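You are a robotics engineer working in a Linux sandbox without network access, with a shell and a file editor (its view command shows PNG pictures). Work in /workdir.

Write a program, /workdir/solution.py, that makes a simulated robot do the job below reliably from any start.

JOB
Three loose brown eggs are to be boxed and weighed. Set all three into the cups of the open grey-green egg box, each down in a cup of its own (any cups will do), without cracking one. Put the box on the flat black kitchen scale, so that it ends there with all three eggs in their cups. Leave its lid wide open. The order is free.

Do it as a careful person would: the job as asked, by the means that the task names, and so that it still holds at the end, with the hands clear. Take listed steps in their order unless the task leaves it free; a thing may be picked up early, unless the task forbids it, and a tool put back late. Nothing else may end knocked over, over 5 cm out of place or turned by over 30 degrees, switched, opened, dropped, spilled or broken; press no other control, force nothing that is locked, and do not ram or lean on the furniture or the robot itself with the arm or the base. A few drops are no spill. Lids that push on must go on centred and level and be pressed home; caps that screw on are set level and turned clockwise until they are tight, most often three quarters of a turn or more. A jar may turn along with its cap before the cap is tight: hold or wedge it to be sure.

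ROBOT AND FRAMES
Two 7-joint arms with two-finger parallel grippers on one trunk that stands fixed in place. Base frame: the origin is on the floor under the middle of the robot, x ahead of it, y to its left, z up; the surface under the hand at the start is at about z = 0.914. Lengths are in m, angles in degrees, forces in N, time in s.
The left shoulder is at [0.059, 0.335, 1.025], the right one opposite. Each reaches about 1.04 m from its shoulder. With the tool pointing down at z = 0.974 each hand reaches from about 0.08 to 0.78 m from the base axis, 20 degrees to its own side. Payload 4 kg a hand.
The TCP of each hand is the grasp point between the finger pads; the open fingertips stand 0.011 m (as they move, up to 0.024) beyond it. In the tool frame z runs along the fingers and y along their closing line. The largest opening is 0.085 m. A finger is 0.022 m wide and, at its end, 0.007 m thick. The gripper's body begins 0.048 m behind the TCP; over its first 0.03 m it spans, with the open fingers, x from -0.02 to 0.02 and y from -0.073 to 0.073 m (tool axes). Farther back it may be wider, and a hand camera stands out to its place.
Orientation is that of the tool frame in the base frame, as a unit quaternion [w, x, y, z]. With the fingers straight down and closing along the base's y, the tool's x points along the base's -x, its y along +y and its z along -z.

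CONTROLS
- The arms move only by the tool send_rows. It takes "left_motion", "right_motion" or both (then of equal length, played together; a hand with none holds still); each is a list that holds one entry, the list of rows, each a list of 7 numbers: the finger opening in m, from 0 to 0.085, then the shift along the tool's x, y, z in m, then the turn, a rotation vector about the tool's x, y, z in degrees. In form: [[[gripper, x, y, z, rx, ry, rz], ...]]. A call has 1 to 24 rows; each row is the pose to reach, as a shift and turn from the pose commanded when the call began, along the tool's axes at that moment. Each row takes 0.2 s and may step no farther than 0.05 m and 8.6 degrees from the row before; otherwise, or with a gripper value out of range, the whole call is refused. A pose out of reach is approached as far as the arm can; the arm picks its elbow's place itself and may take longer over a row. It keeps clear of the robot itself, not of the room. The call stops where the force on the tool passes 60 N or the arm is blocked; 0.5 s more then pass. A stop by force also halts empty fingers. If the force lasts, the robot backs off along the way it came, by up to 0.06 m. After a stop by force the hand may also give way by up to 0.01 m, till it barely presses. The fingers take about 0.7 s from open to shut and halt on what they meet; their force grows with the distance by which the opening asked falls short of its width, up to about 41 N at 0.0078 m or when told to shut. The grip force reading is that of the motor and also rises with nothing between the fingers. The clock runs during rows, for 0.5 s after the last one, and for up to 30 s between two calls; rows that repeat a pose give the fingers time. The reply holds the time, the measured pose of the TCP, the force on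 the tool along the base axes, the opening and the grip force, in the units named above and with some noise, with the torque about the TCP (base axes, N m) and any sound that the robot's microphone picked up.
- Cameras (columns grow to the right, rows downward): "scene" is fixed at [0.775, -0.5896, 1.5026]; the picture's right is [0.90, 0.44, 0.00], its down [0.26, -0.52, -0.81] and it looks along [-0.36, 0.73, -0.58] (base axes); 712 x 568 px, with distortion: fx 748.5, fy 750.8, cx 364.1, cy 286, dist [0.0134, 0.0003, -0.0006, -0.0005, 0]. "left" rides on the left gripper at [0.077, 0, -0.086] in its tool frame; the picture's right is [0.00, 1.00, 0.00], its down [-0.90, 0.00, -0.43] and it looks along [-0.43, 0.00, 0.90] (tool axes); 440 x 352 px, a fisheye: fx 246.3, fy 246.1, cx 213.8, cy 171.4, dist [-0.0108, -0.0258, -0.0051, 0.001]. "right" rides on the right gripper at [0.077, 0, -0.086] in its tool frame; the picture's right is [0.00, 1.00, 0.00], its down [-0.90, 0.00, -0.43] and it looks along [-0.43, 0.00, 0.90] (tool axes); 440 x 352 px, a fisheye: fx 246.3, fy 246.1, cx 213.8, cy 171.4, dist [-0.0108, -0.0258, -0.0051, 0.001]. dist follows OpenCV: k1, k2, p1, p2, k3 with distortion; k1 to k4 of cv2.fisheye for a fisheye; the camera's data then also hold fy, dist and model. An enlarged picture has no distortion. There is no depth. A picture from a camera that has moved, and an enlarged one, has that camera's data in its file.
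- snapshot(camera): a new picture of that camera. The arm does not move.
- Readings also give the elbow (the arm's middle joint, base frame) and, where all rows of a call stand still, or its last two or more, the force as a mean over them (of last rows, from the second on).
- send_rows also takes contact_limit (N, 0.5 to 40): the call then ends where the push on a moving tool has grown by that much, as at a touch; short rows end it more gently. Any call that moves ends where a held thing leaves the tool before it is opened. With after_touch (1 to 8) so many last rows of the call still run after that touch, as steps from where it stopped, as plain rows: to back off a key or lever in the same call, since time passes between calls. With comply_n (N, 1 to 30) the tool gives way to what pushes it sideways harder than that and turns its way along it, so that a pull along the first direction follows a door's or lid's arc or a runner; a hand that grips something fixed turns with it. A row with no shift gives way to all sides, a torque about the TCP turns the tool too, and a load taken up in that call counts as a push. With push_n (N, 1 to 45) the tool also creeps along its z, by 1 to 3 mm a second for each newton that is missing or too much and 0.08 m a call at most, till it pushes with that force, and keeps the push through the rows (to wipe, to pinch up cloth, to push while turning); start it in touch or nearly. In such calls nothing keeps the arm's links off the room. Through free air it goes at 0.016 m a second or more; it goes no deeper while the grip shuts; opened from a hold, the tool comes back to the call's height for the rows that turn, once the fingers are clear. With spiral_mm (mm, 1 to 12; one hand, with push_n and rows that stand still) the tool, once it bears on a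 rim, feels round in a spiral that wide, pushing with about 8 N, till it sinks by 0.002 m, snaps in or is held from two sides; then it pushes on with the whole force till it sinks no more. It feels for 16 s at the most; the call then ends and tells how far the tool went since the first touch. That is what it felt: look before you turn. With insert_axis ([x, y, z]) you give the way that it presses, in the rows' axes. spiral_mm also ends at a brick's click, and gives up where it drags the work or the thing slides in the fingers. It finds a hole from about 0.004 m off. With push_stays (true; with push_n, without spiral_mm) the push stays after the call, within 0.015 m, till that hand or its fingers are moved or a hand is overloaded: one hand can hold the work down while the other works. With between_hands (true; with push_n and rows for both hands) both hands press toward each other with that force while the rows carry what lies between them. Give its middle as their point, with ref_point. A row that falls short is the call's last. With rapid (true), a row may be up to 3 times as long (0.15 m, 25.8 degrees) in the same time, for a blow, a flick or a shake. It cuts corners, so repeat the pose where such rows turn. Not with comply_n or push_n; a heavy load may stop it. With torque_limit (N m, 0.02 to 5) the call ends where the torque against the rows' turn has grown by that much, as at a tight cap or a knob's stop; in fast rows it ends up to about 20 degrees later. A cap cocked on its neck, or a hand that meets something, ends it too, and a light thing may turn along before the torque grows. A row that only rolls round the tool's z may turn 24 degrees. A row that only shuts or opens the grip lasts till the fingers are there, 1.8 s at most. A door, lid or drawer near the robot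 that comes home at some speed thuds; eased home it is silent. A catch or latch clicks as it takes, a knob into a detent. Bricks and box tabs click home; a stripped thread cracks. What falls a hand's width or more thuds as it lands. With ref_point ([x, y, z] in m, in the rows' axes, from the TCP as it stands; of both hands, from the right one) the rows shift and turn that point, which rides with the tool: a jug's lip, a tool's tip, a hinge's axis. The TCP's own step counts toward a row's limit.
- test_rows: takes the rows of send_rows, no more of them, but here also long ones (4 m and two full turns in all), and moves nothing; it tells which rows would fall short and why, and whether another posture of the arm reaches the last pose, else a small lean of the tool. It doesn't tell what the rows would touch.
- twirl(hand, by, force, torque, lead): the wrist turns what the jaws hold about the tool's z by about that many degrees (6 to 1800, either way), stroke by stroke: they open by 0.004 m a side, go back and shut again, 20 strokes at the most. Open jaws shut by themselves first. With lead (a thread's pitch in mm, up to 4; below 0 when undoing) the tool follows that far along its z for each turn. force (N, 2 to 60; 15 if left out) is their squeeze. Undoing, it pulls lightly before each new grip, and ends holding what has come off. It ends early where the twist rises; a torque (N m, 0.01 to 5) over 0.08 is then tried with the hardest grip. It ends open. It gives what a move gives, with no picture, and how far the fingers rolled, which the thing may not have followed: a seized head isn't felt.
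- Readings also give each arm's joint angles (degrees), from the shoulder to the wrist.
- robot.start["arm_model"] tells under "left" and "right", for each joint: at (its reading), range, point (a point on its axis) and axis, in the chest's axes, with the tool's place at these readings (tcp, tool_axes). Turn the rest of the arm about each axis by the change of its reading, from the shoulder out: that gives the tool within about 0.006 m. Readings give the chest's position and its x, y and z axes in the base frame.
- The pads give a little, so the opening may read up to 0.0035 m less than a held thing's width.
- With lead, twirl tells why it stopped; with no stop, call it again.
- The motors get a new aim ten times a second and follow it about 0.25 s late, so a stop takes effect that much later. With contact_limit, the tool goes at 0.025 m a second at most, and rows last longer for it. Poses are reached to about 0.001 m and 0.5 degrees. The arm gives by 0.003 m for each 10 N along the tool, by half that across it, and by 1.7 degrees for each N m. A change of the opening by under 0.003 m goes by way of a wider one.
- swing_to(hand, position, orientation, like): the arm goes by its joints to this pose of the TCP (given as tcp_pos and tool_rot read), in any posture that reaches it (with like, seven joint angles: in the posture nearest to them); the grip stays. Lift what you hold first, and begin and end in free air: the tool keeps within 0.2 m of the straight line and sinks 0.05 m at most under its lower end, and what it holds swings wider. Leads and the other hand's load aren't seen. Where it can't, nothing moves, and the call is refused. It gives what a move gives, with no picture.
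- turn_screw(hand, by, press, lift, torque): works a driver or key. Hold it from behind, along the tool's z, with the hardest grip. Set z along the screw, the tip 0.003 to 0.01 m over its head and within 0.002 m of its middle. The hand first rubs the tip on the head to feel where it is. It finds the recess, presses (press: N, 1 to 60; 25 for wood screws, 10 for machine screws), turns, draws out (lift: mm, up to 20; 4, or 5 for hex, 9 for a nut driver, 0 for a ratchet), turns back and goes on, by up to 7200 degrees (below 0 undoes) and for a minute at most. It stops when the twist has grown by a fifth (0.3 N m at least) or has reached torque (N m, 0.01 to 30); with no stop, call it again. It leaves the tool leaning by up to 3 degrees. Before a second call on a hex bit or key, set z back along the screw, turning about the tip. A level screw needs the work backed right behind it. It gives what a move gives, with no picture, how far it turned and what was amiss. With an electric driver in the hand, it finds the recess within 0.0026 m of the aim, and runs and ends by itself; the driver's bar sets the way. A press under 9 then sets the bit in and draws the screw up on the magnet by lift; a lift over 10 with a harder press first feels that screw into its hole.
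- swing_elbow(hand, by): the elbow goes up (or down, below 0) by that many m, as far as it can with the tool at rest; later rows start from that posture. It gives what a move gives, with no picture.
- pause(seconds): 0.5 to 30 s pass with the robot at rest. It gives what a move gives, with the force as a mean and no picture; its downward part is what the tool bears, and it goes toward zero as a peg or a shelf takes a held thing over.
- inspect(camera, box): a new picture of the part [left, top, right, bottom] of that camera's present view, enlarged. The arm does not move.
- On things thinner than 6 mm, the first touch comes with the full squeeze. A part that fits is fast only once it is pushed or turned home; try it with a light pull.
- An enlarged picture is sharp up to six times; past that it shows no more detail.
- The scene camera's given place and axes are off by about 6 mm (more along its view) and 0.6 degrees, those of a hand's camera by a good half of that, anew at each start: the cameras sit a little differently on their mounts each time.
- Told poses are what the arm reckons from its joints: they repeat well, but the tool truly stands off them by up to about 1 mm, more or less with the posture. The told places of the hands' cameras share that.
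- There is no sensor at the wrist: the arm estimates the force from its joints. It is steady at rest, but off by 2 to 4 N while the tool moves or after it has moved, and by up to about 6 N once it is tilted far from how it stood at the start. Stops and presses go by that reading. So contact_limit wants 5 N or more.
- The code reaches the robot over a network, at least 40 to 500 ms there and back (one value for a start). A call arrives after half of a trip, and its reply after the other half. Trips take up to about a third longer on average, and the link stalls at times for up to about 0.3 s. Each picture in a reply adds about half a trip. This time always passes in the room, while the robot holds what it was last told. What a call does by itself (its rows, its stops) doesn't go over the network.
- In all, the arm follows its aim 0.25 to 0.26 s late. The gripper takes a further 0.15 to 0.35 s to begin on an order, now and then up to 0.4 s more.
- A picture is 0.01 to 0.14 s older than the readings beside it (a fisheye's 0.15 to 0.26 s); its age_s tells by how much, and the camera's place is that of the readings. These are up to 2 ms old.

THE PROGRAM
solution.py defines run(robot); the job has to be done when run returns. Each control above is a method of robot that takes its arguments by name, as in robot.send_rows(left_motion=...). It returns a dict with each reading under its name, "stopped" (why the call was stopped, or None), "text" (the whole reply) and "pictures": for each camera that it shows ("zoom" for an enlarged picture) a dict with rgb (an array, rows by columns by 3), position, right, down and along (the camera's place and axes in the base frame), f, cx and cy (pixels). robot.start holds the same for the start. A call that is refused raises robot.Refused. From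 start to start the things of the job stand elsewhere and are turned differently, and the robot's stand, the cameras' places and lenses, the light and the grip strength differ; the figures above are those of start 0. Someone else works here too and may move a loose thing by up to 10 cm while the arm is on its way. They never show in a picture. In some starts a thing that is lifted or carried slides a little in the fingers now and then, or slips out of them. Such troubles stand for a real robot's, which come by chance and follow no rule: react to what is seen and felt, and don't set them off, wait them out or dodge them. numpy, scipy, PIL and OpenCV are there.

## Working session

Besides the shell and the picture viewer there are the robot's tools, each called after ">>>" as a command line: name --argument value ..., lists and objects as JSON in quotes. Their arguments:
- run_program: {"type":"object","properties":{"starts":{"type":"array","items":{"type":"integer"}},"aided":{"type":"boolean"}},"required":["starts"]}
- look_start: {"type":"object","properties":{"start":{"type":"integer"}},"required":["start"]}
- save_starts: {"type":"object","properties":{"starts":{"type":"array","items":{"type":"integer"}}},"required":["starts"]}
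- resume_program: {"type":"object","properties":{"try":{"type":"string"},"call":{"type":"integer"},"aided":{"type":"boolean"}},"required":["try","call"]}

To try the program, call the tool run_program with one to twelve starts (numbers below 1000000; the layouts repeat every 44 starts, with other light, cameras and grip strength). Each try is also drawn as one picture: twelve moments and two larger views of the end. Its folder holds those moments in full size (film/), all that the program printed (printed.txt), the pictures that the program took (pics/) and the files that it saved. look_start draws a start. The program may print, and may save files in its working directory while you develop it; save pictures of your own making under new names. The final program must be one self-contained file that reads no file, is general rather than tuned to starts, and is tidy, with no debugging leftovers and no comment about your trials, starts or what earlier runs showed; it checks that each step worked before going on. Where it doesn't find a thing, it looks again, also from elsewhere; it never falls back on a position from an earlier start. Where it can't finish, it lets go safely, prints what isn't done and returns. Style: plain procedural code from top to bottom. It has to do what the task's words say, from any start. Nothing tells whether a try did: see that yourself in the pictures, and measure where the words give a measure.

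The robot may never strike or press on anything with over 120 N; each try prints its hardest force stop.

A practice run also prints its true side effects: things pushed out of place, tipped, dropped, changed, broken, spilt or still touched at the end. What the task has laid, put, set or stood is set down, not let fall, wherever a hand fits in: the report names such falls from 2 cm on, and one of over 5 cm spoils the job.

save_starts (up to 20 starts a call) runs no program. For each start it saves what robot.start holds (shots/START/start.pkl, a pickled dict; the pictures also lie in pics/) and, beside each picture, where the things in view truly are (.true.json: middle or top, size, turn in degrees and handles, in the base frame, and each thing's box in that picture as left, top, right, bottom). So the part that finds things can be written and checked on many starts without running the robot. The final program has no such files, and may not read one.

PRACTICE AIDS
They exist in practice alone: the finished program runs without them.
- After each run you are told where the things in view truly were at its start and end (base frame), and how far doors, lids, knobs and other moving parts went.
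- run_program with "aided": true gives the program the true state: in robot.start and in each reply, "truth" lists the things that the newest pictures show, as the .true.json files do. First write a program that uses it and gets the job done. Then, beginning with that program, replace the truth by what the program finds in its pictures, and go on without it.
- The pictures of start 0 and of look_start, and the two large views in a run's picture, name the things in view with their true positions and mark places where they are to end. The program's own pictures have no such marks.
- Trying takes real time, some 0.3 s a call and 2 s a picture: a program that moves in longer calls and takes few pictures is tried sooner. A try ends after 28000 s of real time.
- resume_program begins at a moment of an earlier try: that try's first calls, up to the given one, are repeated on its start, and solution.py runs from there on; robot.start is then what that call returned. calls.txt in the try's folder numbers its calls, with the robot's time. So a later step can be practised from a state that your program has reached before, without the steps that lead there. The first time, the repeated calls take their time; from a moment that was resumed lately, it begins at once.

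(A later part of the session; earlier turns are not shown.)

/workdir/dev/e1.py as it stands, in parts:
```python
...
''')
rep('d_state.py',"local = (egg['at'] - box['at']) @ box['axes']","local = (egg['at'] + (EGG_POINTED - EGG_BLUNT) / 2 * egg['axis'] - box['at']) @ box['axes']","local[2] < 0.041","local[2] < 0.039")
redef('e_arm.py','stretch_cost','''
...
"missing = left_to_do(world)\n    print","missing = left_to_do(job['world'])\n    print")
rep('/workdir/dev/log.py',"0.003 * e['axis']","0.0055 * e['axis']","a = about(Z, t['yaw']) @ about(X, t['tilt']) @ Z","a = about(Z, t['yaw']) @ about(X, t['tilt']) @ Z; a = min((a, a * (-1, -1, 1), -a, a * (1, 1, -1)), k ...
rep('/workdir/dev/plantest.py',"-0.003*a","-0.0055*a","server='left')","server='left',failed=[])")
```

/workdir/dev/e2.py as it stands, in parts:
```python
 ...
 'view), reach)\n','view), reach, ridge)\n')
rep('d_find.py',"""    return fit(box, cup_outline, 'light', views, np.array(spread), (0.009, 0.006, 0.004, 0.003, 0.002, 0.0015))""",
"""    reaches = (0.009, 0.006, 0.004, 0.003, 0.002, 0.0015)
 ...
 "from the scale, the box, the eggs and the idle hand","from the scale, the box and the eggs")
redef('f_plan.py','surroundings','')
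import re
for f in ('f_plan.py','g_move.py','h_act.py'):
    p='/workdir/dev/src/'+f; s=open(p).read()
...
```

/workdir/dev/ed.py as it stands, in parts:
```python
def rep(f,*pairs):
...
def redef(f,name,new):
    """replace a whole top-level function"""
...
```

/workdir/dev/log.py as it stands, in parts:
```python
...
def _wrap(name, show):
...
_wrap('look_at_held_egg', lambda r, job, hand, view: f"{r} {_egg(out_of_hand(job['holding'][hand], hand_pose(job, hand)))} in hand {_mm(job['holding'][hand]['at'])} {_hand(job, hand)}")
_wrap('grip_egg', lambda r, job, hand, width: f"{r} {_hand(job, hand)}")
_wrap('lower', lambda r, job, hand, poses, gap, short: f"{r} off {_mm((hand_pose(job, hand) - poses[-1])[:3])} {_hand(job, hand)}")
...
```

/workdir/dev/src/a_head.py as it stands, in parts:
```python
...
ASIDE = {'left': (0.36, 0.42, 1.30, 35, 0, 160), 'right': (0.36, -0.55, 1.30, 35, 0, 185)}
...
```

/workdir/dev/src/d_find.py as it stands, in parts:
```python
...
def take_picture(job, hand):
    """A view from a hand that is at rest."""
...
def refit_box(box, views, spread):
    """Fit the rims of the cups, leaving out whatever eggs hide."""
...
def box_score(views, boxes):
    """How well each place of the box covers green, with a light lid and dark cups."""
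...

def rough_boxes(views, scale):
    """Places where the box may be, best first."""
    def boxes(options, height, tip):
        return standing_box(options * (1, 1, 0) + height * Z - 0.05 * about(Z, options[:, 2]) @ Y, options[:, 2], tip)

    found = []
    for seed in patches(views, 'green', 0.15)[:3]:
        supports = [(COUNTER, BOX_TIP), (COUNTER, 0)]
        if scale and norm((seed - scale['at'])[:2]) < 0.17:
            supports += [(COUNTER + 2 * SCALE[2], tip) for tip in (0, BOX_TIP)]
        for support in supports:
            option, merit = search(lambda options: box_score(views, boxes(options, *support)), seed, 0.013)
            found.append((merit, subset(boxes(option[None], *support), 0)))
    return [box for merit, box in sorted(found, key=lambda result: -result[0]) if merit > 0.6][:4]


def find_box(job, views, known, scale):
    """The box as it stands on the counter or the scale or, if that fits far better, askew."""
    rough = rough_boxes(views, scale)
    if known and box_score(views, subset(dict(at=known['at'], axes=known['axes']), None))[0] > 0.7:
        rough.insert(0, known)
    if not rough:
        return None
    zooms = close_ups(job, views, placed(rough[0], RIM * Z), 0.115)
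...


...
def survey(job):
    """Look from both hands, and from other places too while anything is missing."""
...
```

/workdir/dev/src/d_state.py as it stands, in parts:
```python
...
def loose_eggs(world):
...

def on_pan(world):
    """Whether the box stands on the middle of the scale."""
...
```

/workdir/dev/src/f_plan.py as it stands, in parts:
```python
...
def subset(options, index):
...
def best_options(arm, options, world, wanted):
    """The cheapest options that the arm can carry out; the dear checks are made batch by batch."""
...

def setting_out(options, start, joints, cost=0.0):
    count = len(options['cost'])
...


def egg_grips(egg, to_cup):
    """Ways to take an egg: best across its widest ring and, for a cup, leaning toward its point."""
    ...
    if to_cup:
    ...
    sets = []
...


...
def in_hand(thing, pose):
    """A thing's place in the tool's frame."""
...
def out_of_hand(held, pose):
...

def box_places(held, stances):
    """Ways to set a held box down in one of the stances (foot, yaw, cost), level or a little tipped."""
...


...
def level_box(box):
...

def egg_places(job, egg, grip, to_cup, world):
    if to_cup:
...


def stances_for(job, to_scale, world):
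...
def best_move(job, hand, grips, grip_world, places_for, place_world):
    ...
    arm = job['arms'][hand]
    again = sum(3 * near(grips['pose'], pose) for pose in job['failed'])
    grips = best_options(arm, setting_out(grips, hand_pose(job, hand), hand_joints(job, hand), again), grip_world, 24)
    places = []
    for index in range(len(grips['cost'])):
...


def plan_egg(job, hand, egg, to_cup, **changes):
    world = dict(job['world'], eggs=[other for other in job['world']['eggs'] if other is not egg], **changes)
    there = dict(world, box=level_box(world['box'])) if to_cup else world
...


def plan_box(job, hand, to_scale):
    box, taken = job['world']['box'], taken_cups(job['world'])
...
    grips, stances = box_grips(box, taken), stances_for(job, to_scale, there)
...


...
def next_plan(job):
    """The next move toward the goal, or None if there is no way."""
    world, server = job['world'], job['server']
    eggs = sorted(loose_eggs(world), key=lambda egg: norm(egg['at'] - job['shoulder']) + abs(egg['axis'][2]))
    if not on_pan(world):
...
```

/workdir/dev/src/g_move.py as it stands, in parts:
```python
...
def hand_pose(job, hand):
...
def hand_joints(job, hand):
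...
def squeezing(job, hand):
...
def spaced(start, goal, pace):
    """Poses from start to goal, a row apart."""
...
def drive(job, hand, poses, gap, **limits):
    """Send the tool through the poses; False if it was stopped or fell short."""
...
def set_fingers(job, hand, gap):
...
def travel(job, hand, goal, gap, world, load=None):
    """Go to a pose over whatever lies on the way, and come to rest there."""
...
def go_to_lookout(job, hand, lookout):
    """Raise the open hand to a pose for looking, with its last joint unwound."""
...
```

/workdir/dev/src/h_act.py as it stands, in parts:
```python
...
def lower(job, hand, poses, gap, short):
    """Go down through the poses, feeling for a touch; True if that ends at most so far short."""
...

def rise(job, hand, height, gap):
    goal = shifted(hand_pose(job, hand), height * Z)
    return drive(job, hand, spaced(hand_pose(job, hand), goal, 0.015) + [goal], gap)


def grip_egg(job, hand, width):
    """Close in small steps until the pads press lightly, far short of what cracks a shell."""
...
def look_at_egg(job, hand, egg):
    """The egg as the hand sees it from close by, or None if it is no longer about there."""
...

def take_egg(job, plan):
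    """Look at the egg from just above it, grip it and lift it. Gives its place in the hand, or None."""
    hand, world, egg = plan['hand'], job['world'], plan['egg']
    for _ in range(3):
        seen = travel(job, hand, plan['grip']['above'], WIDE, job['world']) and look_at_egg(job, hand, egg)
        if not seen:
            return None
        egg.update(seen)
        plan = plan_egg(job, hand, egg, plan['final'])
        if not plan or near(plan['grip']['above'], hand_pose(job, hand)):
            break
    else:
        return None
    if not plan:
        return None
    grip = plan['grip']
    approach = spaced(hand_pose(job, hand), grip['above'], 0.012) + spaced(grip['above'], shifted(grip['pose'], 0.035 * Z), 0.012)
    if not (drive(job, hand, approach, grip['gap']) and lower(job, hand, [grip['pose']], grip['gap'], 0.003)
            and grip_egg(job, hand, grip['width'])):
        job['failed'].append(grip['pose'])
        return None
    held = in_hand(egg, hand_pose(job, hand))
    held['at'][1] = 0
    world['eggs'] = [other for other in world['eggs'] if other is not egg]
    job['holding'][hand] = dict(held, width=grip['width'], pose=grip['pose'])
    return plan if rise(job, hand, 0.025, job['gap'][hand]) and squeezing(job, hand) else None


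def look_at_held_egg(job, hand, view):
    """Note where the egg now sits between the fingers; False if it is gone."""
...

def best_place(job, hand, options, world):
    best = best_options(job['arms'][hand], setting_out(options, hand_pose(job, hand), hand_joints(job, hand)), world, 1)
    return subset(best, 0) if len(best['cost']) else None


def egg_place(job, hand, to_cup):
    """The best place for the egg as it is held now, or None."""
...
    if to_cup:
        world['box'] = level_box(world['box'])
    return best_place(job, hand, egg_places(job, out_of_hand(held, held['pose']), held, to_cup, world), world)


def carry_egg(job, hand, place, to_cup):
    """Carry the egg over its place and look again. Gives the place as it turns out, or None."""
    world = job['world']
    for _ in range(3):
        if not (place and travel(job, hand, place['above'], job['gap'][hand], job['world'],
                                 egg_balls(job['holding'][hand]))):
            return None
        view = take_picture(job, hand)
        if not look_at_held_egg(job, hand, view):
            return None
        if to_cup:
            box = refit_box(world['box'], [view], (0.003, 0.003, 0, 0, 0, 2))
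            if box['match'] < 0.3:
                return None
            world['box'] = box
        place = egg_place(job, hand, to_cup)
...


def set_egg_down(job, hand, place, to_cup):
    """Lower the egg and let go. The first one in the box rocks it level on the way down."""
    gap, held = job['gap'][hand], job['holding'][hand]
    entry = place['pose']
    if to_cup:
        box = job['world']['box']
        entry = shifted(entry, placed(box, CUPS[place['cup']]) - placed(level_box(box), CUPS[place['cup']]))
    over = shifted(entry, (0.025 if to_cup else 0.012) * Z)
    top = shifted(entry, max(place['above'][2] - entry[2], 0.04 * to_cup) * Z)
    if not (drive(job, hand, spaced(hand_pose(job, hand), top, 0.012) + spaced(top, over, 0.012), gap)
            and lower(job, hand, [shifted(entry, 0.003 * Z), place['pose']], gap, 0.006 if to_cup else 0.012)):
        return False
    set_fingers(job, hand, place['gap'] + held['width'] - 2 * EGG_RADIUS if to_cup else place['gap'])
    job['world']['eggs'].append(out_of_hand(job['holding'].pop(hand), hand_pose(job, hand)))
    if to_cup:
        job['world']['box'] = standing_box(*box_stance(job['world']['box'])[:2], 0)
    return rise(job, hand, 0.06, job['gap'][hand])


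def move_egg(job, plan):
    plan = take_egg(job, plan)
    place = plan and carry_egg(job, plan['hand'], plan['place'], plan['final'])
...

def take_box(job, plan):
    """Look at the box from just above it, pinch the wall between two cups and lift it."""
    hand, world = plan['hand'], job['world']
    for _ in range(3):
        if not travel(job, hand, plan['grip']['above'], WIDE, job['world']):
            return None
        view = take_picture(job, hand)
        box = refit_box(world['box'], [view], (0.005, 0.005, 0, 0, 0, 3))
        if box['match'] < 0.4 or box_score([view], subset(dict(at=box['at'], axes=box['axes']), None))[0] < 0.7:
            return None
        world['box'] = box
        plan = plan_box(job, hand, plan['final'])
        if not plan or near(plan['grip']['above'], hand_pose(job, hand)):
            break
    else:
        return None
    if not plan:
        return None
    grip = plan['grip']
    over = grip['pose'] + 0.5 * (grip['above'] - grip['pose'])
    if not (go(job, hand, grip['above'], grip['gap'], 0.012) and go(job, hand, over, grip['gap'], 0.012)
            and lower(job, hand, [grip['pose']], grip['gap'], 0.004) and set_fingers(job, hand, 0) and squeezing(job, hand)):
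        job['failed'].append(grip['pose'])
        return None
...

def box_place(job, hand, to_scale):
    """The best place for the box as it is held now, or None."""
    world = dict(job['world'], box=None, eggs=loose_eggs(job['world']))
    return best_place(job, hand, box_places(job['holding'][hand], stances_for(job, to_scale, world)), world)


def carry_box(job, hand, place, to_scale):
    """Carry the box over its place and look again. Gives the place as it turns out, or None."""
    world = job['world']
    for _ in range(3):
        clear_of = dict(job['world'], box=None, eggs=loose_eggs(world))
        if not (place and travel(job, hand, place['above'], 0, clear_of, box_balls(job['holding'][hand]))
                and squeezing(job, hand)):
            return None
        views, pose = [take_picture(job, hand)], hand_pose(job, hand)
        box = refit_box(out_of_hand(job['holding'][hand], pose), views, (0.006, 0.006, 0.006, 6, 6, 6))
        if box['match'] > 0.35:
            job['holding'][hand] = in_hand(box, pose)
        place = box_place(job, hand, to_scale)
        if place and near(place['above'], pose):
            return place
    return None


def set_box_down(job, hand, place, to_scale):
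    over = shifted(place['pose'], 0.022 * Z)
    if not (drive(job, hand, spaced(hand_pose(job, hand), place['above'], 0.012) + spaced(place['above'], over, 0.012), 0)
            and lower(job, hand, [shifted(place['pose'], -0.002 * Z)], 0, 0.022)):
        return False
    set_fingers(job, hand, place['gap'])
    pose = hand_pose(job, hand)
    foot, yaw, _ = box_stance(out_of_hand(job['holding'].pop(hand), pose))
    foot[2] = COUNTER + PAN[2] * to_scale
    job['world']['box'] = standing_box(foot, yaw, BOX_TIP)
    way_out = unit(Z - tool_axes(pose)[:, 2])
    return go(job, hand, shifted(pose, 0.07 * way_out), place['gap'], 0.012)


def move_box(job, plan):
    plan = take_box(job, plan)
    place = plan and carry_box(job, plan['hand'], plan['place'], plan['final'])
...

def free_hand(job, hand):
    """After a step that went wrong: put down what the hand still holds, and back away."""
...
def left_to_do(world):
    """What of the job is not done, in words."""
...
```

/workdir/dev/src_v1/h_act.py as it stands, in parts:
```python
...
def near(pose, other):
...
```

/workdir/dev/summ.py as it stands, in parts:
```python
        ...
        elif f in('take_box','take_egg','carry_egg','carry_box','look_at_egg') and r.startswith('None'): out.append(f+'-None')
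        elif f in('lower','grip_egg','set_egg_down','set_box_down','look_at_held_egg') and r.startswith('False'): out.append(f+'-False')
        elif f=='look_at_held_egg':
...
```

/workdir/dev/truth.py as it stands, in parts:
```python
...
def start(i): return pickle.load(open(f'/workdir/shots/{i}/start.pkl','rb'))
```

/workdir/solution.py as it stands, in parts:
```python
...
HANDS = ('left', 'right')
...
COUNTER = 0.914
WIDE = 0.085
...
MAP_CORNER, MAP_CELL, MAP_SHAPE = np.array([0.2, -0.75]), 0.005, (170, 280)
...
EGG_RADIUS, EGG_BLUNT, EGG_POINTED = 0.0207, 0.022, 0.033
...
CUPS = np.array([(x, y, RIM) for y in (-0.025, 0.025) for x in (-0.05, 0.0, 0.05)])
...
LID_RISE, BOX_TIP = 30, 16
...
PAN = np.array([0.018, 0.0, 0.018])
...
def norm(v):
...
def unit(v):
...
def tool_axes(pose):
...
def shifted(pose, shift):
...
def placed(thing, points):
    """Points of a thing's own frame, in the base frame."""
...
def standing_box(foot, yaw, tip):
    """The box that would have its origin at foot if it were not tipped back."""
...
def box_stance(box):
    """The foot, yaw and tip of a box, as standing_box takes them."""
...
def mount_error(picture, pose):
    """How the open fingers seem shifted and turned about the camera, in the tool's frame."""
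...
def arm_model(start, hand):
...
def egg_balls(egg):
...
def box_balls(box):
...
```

View /workdir/dev/a.png

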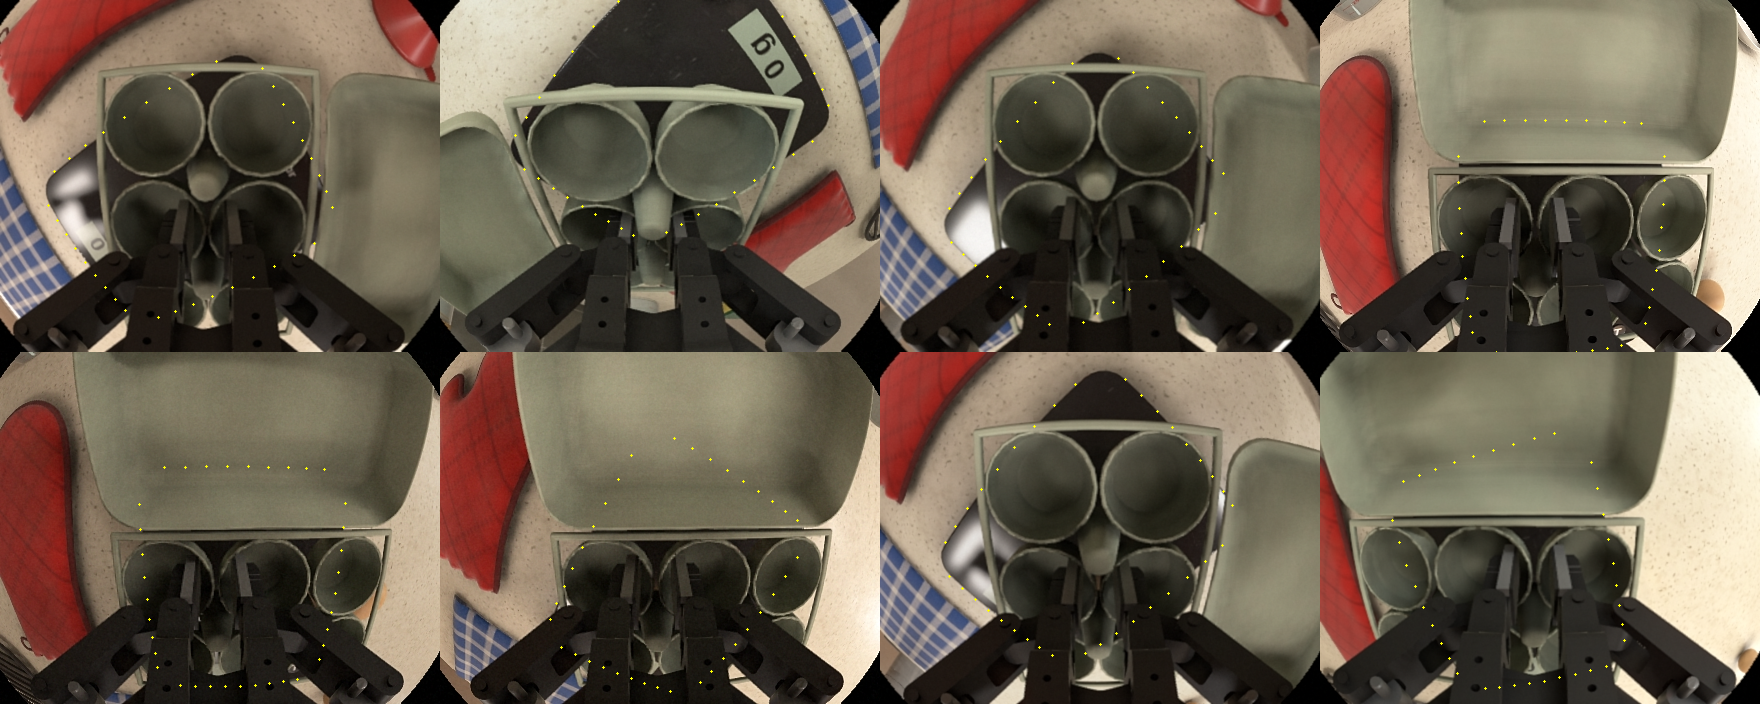

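```bash
cd /workdir/dev; cat > e3.py <<'E'
from ed import *
rep('f_plan.py','''def egg_grips(egg, to_cup):''','''def from_here(job, hand, options):
    """The options as the arm would set out now: it likes to stay where it is, and shuns a pose that has failed."""
    pose = hand_pose(job, hand)
    cost = sum(3 * near(options['pose'], failed) for failed in job['failed']) - 1.2 * near(options['above'], pose)
    return setting_out(options, pose, hand_joints(job, hand), cost)


def egg_grips(egg, to_cup):''',
"""    again = sum(3 * near(grips['pose'], pose) for pose in job['failed'])
    grips = best_options(arm, setting_out(grips, hand_pose(job, hand), hand_joints(job, hand), again), grip_world, 24)
""","""    grips = best_options(arm, from_here(job, hand, grips), grip_world, 24)
""","def setting_out(options, start, joints, cost=0.0):","def setting_out(options, start, joints, cost):")
redef('h_act.py','best_place','''
def best_place(job, hand, options, world):
    best = best_options(job['arms'][hand], from_here(job, hand, options), world, 1)
    return subset(best, 0) if len(best['cost']) else None
''')
redef('h_act.py','rise','''
def rise(job, hand, height, gap):
    goal = shifted(hand_pose(job, hand), height * Z)
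    drive(job, hand, spaced(hand_pose(job, hand), goal, 0.015) + [goal], gap)
''')
redef('h_act.py','take_egg','''
def take_egg(job, plan):
    """Look at the egg from just above it, grip it and lift it. Gives the plan as it turns out, or None."""
    hand, world, egg = plan['hand'], job['world'], plan['egg']
    for _ in range(3):
        seen = travel(job, hand, plan['grip']['above'], WIDE, world) and look_at_egg(job, hand, egg)
        if not seen:
            return None
        egg.update(seen)
        plan = plan_egg(job, hand, egg, plan['final'])
        if not plan:
            return None
        if near(plan['grip']['above'], hand_pose(job, hand)):
            break
    grip = plan['grip']
    if not (travel(job, hand, grip['above'], grip['gap'], world)
            and go(job, hand, shifted(grip['pose'], 0.035 * Z), grip['gap'])
            and lower(job, hand, [grip['pose']], grip['gap'], 0.003) and grip_egg(job, hand, grip['width'])):
        job['failed'].append(grip['pose'])
        return None
    held = in_hand(egg, hand_pose(job, hand))
    held['at'][1] = 0
    world['eggs'] = [other for other in world['eggs'] if other is not egg]
    job['holding'][hand] = dict(held, width=grip['width'], pose=grip['pose'])
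    rise(job, hand, 0.025, job['gap'][hand])
    return plan if squeezing(job, hand) else None
''')
redef('h_act.py','egg_place','''
def egg_place(job, hand, to_cup):
    """The best place for the egg as it is held now, or None."""
    world, held = job['world'], job['holding'][hand]
    if to_cup:
        world = dict(world, box=level_box(world['box']))
    return best_place(job, hand, egg_places(job, out_of_hand(held, held['pose']), held, to_cup, world), world)
''')
redef('h_act.py','carry_egg','''
def carry_egg(job, hand, place, to_cup):
    """Carry the egg over its place and look again. Gives the place as it turns out, or None."""
    world = job['world']
    for _ in range(3):
        if not (place and travel(job, hand, place['above'], job['gap'][hand], world, egg_balls(job['holding'][hand]))):
            return None
        view = take_picture(job, hand)
        if not look_at_held_egg(job, hand, view) or (to_cup and not look_at_box(job, view)):
            return None
        place = egg_place(job, hand, to_cup)
        if place and near(place['above'], hand_pose(job, hand)):
            break
    return place
''')
rep('h_act.py','''def take_egg(job, plan):''','''def look_at_box(job, view):
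    """Note where the box stands as the hand sees it from close by; False if it is no longer about there."""
    box = refit_box(job['world']['box'], [view], (0.004, 0.004, 0, 0, 0, 2.5))
    found = box['match'] > 0.42 and looks_like_box([view], box)
    if found:
        job['world']['box'] = box
    return found


def take_egg(job, plan):''')
rep('d_find.py','''def rough_boxes(''','''def looks_like_box(views, box):
    return box_score(views, dict(at=box['at'][None], axes=box['axes'][None]))[0] > 0.68


def rough_boxes(''',"""    if known and box_score(views, subset(dict(at=known['at'], axes=known['axes']), None))[0] > 0.7:""","""    if known and looks_like_box(views, known):""")
redef('h_act.py','set_egg_down','''
def set_egg_down(job, hand, place, to_cup):
    """Lower the egg and let go. The first one in the box rocks it level on the way down."""
    world, gap, held = job['world'], job['gap'][hand], job['holding'][hand]
    entry = place['pose']
    if to_cup:
        cup = CUPS[place['cup']]
        entry = shifted(entry, placed(world['box'], cup) - placed(level_box(world['box']), cup))
    top = shifted(entry, max(place['above'][2] - entry[2], 0.04 if to_cup else 0) * Z)
    if not (travel(job, hand, top, gap, world, egg_balls(held))
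            and go(job, hand, shifted(entry, (0.025 if to_cup else 0.012) * Z), gap)
            and lower(job, hand, [shifted(entry, 0.003 * Z), place['pose']], gap, 0.006 if to_cup else 0.012)):
        job['failed'].append(place['pose'])
        return False
    set_fingers(job, hand, place['gap'] + held['width'] - 2 * EGG_RADIUS if to_cup else place['gap'])
    world['eggs'].append(out_of_hand(job['holding'].pop(hand), hand_pose(job, hand)))
    if to_cup:
        world['box'] = standing_box(*box_stance(world['box'])[:2], 0)
    rise(job, hand, 0.06, job['gap'][hand])
    return True
''')
redef('h_act.py','take_box','''
def take_box(job, plan):
    """Look at the box from just above it, pinch the wall between two cups and lift it. Gives the plan, or None."""
    hand, world = plan['hand'], job['world']
    for _ in range(3):
        if not (travel(job, hand, plan['grip']['above'], WIDE, world) and look_at_box(job, take_picture(job, hand))):
            return None
        plan = plan_box(job, hand, plan['final'])
        if not plan:
            return None
        if near(plan['grip']['above'], hand_pose(job, hand)):
            break
    grip = plan['grip']
    if not (travel(job, hand, grip['above'], grip['gap'], world)
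            and go(job, hand, (grip['above'] + grip['pose']) / 2, grip['gap'])
            and lower(job, hand, [grip['pose']], grip['gap'], 0.004)
            and set_fingers(job, hand, 0) and squeezing(job, hand)):
        job['failed'].append(grip['pose'])
        return None
    job['holding'][hand] = in_hand(world['box'], hand_pose(job, hand))
    rise(job, hand, 0.04, 0)
    return plan if squeezing(job, hand) else None
''')
redef('h_act.py','box_place','''
def box_place(job, hand, to_scale):
    """The best place for the box as it is held now, or None."""
    world = without_box(job['world'])
    return best_place(job, hand, box_places(job['holding'][hand], stances_for(job, to_scale, world)), world)
''')
redef('h_act.py','carry_box','''
def carry_box(job, hand, place, to_scale):
    """Carry the box over its place and look again. Gives the place as it turns out, or None."""
    for _ in range(3):
        held = job['holding'][hand]
        if not (place and travel(job, hand, place['above'], 0, without_box(job['world']), box_balls(held))
                and squeezing(job, hand)):
            return None
        views, pose = [take_picture(job, hand)], hand_pose(job, hand)
        box = refit_box(out_of_hand(held, pose), views, (0.006, 0.006, 0.006, 6, 6, 6))
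        if box['match'] > 0.42:
            job['holding'][hand] = in_hand(box, pose)
        place = box_place(job, hand, to_scale)
        if place and near(place['above'], pose):
            break
    return place
''')
redef('h_act.py','set_box_down','''
def set_box_down(job, hand, place, to_scale):
    """Lower the box until it bears, let go and draw the fingers out of its cups."""
    if not (travel(job, hand, place['above'], 0, without_box(job['world']), box_balls(job['holding'][hand]))
            and go(job, hand, shifted(place['pose'], 0.022 * Z), 0)
            and lower(job, hand, [shifted(place['pose'], -0.002 * Z)], 0, 0.022)):
        job['failed'].append(place['pose'])
        return False
    set_fingers(job, hand, place['gap'])
    pose = hand_pose(job, hand)
    foot, yaw, _ = box_stance(out_of_hand(job['holding'].pop(hand), pose))
    foot[2] = COUNTER + PAN[2] * to_scale
    job['world']['box'] = standing_box(foot, yaw, BOX_TIP)
    go(job, hand, shifted(pose, 0.07 * unit(Z - tool_axes(pose)[:, 2])), place['gap'])
    return True
''')
rep('h_act.py',"""    go(job, hand, shifted(pose, 0.07 * unit(Z - tool_axes(pose)[:, 2])), place['gap'])""","""    go(job, hand, shifted(pose, 0.07 * unit(Z - tool_axes(pose)[:, 2])), place['gap'])""")
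redef('g_move.py','go','''
def go(job, hand, goal, gap):
    """Go slowly and straight to a pose."""
    return drive(job, hand, spaced(hand_pose(job, hand), goal, 0.012), gap)
''')
rep('d_state.py','''def on_pan(world):''','''def without_box(world):
    """What stays behind when the box is carried."""
    return dict(world, box=None, eggs=loose_eggs(world))


def on_pan(world):''')
rep('f_plan.py',"there = dict(job['world'], box=None, eggs=loose_eggs(job['world']))","there = without_box(job['world'])",
"def plan_egg(job, hand, egg, to_cup, **changes):","def plan_egg(job, hand, egg, to_cup):","if other is not egg], **changes)","if other is not egg])")
redef('h_act.py','run','''
def work(job):
    """Look and move things until the job is seen to be done or no way is left."""
    stuck = 0
    survey(job)
    for _ in range(20):
        if not left_to_do(job['world']) or stuck == 2:
            return
        plan = job['world']['scale'] and job['world']['box'] and next_plan(job)
        stuck = 0 if plan else stuck + 1
        if plan:
            idle = HANDS[plan['hand'] == 'left']
            go_to_lookout(job, idle, ASIDE[idle])
            if not (move_egg(job, plan) if 'egg' in plan else move_box(job, plan)):
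                free_hand(job, plan['hand'])
        survey(job)


def run(robot):
    job = dict(robot=robot, now=robot.start, arms={hand: arm_model(robot.start, hand) for hand in HANDS},
               spin=dict.fromkeys(HANDS, 0.0), gap=dict.fromkeys(HANDS, WIDE), tint={}, holding={}, failed=[],
               world=dict(scale=None, box=None, eggs=[], free=np.zeros(MAP_SHAPE)))
    job['mount'] = {hand: mount_error(robot.start['pictures'][hand], hand_pose(job, hand)) for hand in HANDS}
    try:
        work(job)
    except robot.Refused as refusal:
        print(f'The robot refused a call: {refusal}')
        for hand in list(job['holding']):
            let_go_here(job, hand)
    missing = left_to_do(job['world'])
    print(f"Not done: {'; '.join(missing)}." if missing else 'The box is on the scale with all three eggs in their cups.')
''')
redef('h_act.py','free_hand','''
def let_go_here(job, hand):
    """Lower whatever the hand holds until it bears, open the fingers a little and back away."""
    if job['holding'].pop(hand, None) and squeezing(job, hand):
        lower(job, hand, [shifted(hand_pose(job, hand), -0.2 * Z)], job['gap'][hand], 0)
    gap = min(job['now'][hand + '_finger_gap'] + 0.01, WIDE)
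    set_fingers(job, hand, gap)
    rise(job, hand, 0.06, gap)


def free_hand(job, hand):
    """After a step that went wrong: put what the hand still holds on a free part of the counter."""
    for _ in range(2):
        if hand in job['holding'] and squeezing(job, hand):
            rise(job, hand, 0.03, job['gap'][hand])
            if 'axis' in job['holding'][hand]:
                place = carry_egg(job, hand, egg_place(job, hand, False), False)
                done = place and set_egg_down(job, hand, place, False)
            else:
                place = carry_box(job, hand, box_place(job, hand, False), False)
                done = place and set_box_down(job, hand, place, False)
            if done:
                return
    let_go_here(job, hand)
''')
rep('f_plan.py',"""    world, server = job['world'], job['server']
    eggs = sorted""","""    world = job['world']
    job['server'] = server = min(HANDS, key=lambda hand: norm(job['arms'][hand]['point'][1] - world['scale']['at']))
    job['shoulder'] = job['arms'][server]['point'][1]
    eggs = sorted""")
E
python e3.py; python - <<'E'
from ed import *
rep('/workdir/dev/log.py',"_wrap('grip_egg'","_wrap('look_at_box', lambda r, job, view: f\"{r} m{refit_box(job['world']['box'], [view], (0.004, 0.004, 0, 0, 0, 2.5))['match']:.2f} s{box_score([view], dict(at=job['world']['box']['at'][None], axes=job['world']['box']['axes'][None]))[0]:.2f}\")\n_wrap('grip_egg'")
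rep('/workdir/dev/summ.py',"'look_at_held_egg') and","'look_at_held_egg','look_at_box') and")
E
python build.py log.py; python -m pyflakes /workdir/solution.py 2>&1 | head; OMP_NUM_THREADS=1 python plantest.py $(seq 0 21) > p1.txt & OMP_NUM_THREADS=1 python plantest.py $(seq 22 43) > p2.txt; wait; cat p1.txt p2.txt | cut -c1-200
```

```text
python3.13: No module named pyflakes
0 n3 Bl1.3(18/8,0s)l8y-15 El2.6(36/42,0s) El4.5(36/48,0s) HOME! El2.7(36/46,0s)
1 n3 HOMEleft 6 Bl1.1(18/8,0s)l8y-30 El2.9(28/38,0s) El2.6(10/10,1s) Err1.4(10/10,1s) El2.7(36/46,0s)
2 n3 Bl1.7(22/16,0s)l16y-45 El7.4(44/30,0s) El2.7(44/34,0s) El3.7(20/20,0s) HOME!
3 n3 Bl1.9(18/13,0s)l8y75 El7.0(28/38,0s) El3.6(10/10,1s) Err1.1(10/10,1s) El2.9(36/37,0s)
4 n3 HOMEright 8 Bl1.5(22/16,0s)l16y-45 El3.0(20/46,0s) El3.2(20/20,0s) Err0.9(0/0,1s) El3.0(36/37,0s)
5 n3 Brr3.6(0/6,0s)l16y-15 Bl2.7(8/24,0s)l24y-0 El5.6(10/37,0s) El1.8(36/42,0s) El3.6(28/28,0s)
6 n3 Brr1.6(0/6,0s)l16y-30 Bl2.6(0/16,0s)l16y0 El7.2(20/44,0s) El3.2(20/20,0s) Err0.5(0/0,1s) El3.0(36/46,0s)
7 n3 Bl1.3(18/8,0s)l8y-45 El3.9(20/37,0s) El2.5(10/10,1s) Err0.8(0/0,1s) El2.9(44/41,0s) HOME!
8 n3 HOMEleft 4 Brr1.3(18/13,0s)l8y-30 Bl1.5(0/16,0s)l16y-15 El2.8(28/38,0s) El2.5(10/10,0s) Err1.0(0/0,1s) El2.9(36/46,0s)
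9 n3 Bl3.9(16/22,0s)l32y0 El2.0(36/42,0s) El2.5(28/43,0s) El2.9(10/10,0s)
10 n3 Bl1.4(0/6,0s)l16y-15 El2.2(36/42,0s) El3.2(36/48,0s) El2.7(0/0,0s)
11 n3 Bl4.7(35/33,0s)l32y-45 El3.6(28/39,0s) El2.6(10/10,0s) Err0.7(0/0,1s) HOME! El3.4(28/42,0s)
12 n3 Brr4.6(8/14,0s)l24y-15 Bl2.3(29/24,0s)l24y30 El3.1(44/41,0s) El3.9(20/32,0s) Err1.6(28/28,1s) El2.8(36/42,0s)
13 n3 Bl1.2(22/19,0s)l16y-45 El1.9(36/42,0s) El2.4(0/0,1s) Err0.9(10/10,1s) El3.1(36/37,0s)
14 n3 Bl1.9(26/24,0s)l24y15 El1.8(36/46,0s) El3.7(10/10,1s) El2.8(28/20,0s)
15 n3 Bl4.5(24/18,0s)l8y120 El2.5(28/43,0s) El3.2(20/20,1s) Erl4.7(20/20,1s) El2.5(28/47,0s)
16 n3 Bl1.7(18/8,0s)l8y-45 El4.3(20/41,0s) El2.5(36/30,0s) El3.5(10/10,0s)
17 n3 Bl3.5(8/14,0s)l24y-15 El3.5(10/44,0s) El2.5(10/10,1s) Err0.4(0/0,1s) El2.9(36/46,0s)
18 n3 Brr4.7(16/22,0s)l32y-30 Bl1.5(0/16,0s)l16y-0 El2.9(28/47,0s) El2.4(10/10,0s) Err1.1(20/20,0s) El2.8(36/46,0s)
19 n3 Bl3.0(35/33,0s)l32y30 El1.8(36/42,0s) El2.4(36/34,0s) El4.0(10/10,1s)
20 n3 Bl4.6(16/22,0s)l32y0 El2.1(36/46,0s) El2.4(28/39,0s) El3.9(20/20,0s) HOME!
21 n3 Brr0.8(16/10,0s)l0y-30 Bl1.9(0/16,0s)l16y-30 El2.2(44/46,0s) El2.9(20/20,0s) Err1.1(0/0,1s) El2.7(36/46,0s)
22 n3 Bl5.7(16/22,0s)l32y-0 El6.4(10/42,0s) El3.0(20/20,0s) Err0.6(0/0,1s) El3.1(36/37,0s)
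23 n3 Bl4.5(16/22,0s)l32y-15 El2.2(36/42,0s) El3.2(10/22,0s) Err1.1(10/10,0s) El3.0(36/37,0s)
24 n3 Brr3.3(29/26,0s)l24y-15 Bl2.5(8/14,0s)l24y-0 El2.0(28/47,0s) El4.0(10/10,1s) Err1.2(10/10,0s) El2.9(44/41,0s)
25 n3 HOMEleft 4 HOMEright 9 Bl1.9(22/16,0s)l16y60 El2.4(10/10,0s) Err1.1(0/0,1s) El2.6(36/46,0s) Err2.9(44/44,1s) HOME! El3.0(36/42,0s)
26 n3 Bl6.5(16/22,0s)l32y-15 El1.7(36/42,0s) El2.3(36/46,0s) El3.7(20/20,0s)
27 n3 Brr6.1(16/22,0s)l32y-30 Bl2.3(0/16,0s)l16y0 El2.0(36/42,0s) El3.5(20/20,0s) Err1.1(0/0,1s) El2.8(36/46,0s)
28 n3 Bl2.4(29/24,0s)l24y45 El2.6(36/46,0s) El5.8(36/35,0s) El4.2(20/20,0s)
29 n3 HOMEright 10 Bl2.8(29/24,0s)l24y30 El3.2(36/43,1s) El4.3(20/32,1s) El3.8(28/43,0s)
30 n3 Bl2.1(28/24,0s)l24y15 El2.6(36/37,1s) El2.2(36/44,0s) El3.9(20/20,0s)
31 n3 Bl1.9(22/16,0s)l16y-60 El1.9(36/42,0s) El4.2(10/22,0s) Err1.2(20/20,1s) HOME! El3.0(36/46,0s)
32 n3 Bl4.9(35/33,0s)l32y30 El5.3(10/47,0s) El2.5(44/41,0s) El3.7(10/10,0s)
33 n3 Bl3.1(29/26,0s)l16y90 El2.6(10/10,0s) El4.0(10/17,0s) Err0.7(0/0,1s) El2.7(36/46,0s)
34 n3 Bl1.4(22/16,0s)l16y30 El3.2(20/46,0s) El2.8(44/41,0s) El3.1(10/10,0s)
35 n3 Bl2.8(24/18,0s)l8y255 El3.4(10/44,0s) El2.3(36/46,0s) El3.6(10/10,0s)
36 n3 Bl3.2(29/24,0s)l24y30 El2.4(36/30,0s) El4.2(20/32,0s) Err0.7(10/10,1s) El3.3(36/37,0s)
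37 n3 Bl0.9(16/0,0s)l0y-15 El2.1(36/42,1s) El2.5(10/10,1s) Err1.2(0/0,1s) El3.3(28/42,0s)
38 n3 Bl4.5(16/22,0s)l32y0 El2.6(20/47,0s) El2.9(10/10,0s) Err0.8(0/0,1s) El2.9(36/37,0s)
39 n3 Bl1.3(18/8,0s)l8y30 El7.4(44/40,0s) El1.9(36/42,0s) El3.0(10/10,0s)
40 n3 Brr6.0(16/22,0s)l32y-30 Bl2.1(0/16,0s)l16y0 El3.1(20/20,1s) Err0.7(0/0,2s) El2.7(36/37,0s) El8.6(10/42,1s)
41 n3 Brr2.0(29/26,0s)l24y-30 Bl1.9(0/16,0s)l16y15 El4.1(44/35,1s) El2.8(10/10,0s) Err2.0(0/0,1s) El2.7(36/46,0s)
42 n3 Bl2.7(35/33,0s)l32y-30 El3.1(20/46,1s) El3.9(44/27,0s) El3.1(10/10,0s)
43 n3 Bl1.5(18/8,0s)l8y-45 El2.8(36/42,0s) El2.1(44/41,0s) El3.1(10/10,0s)
```

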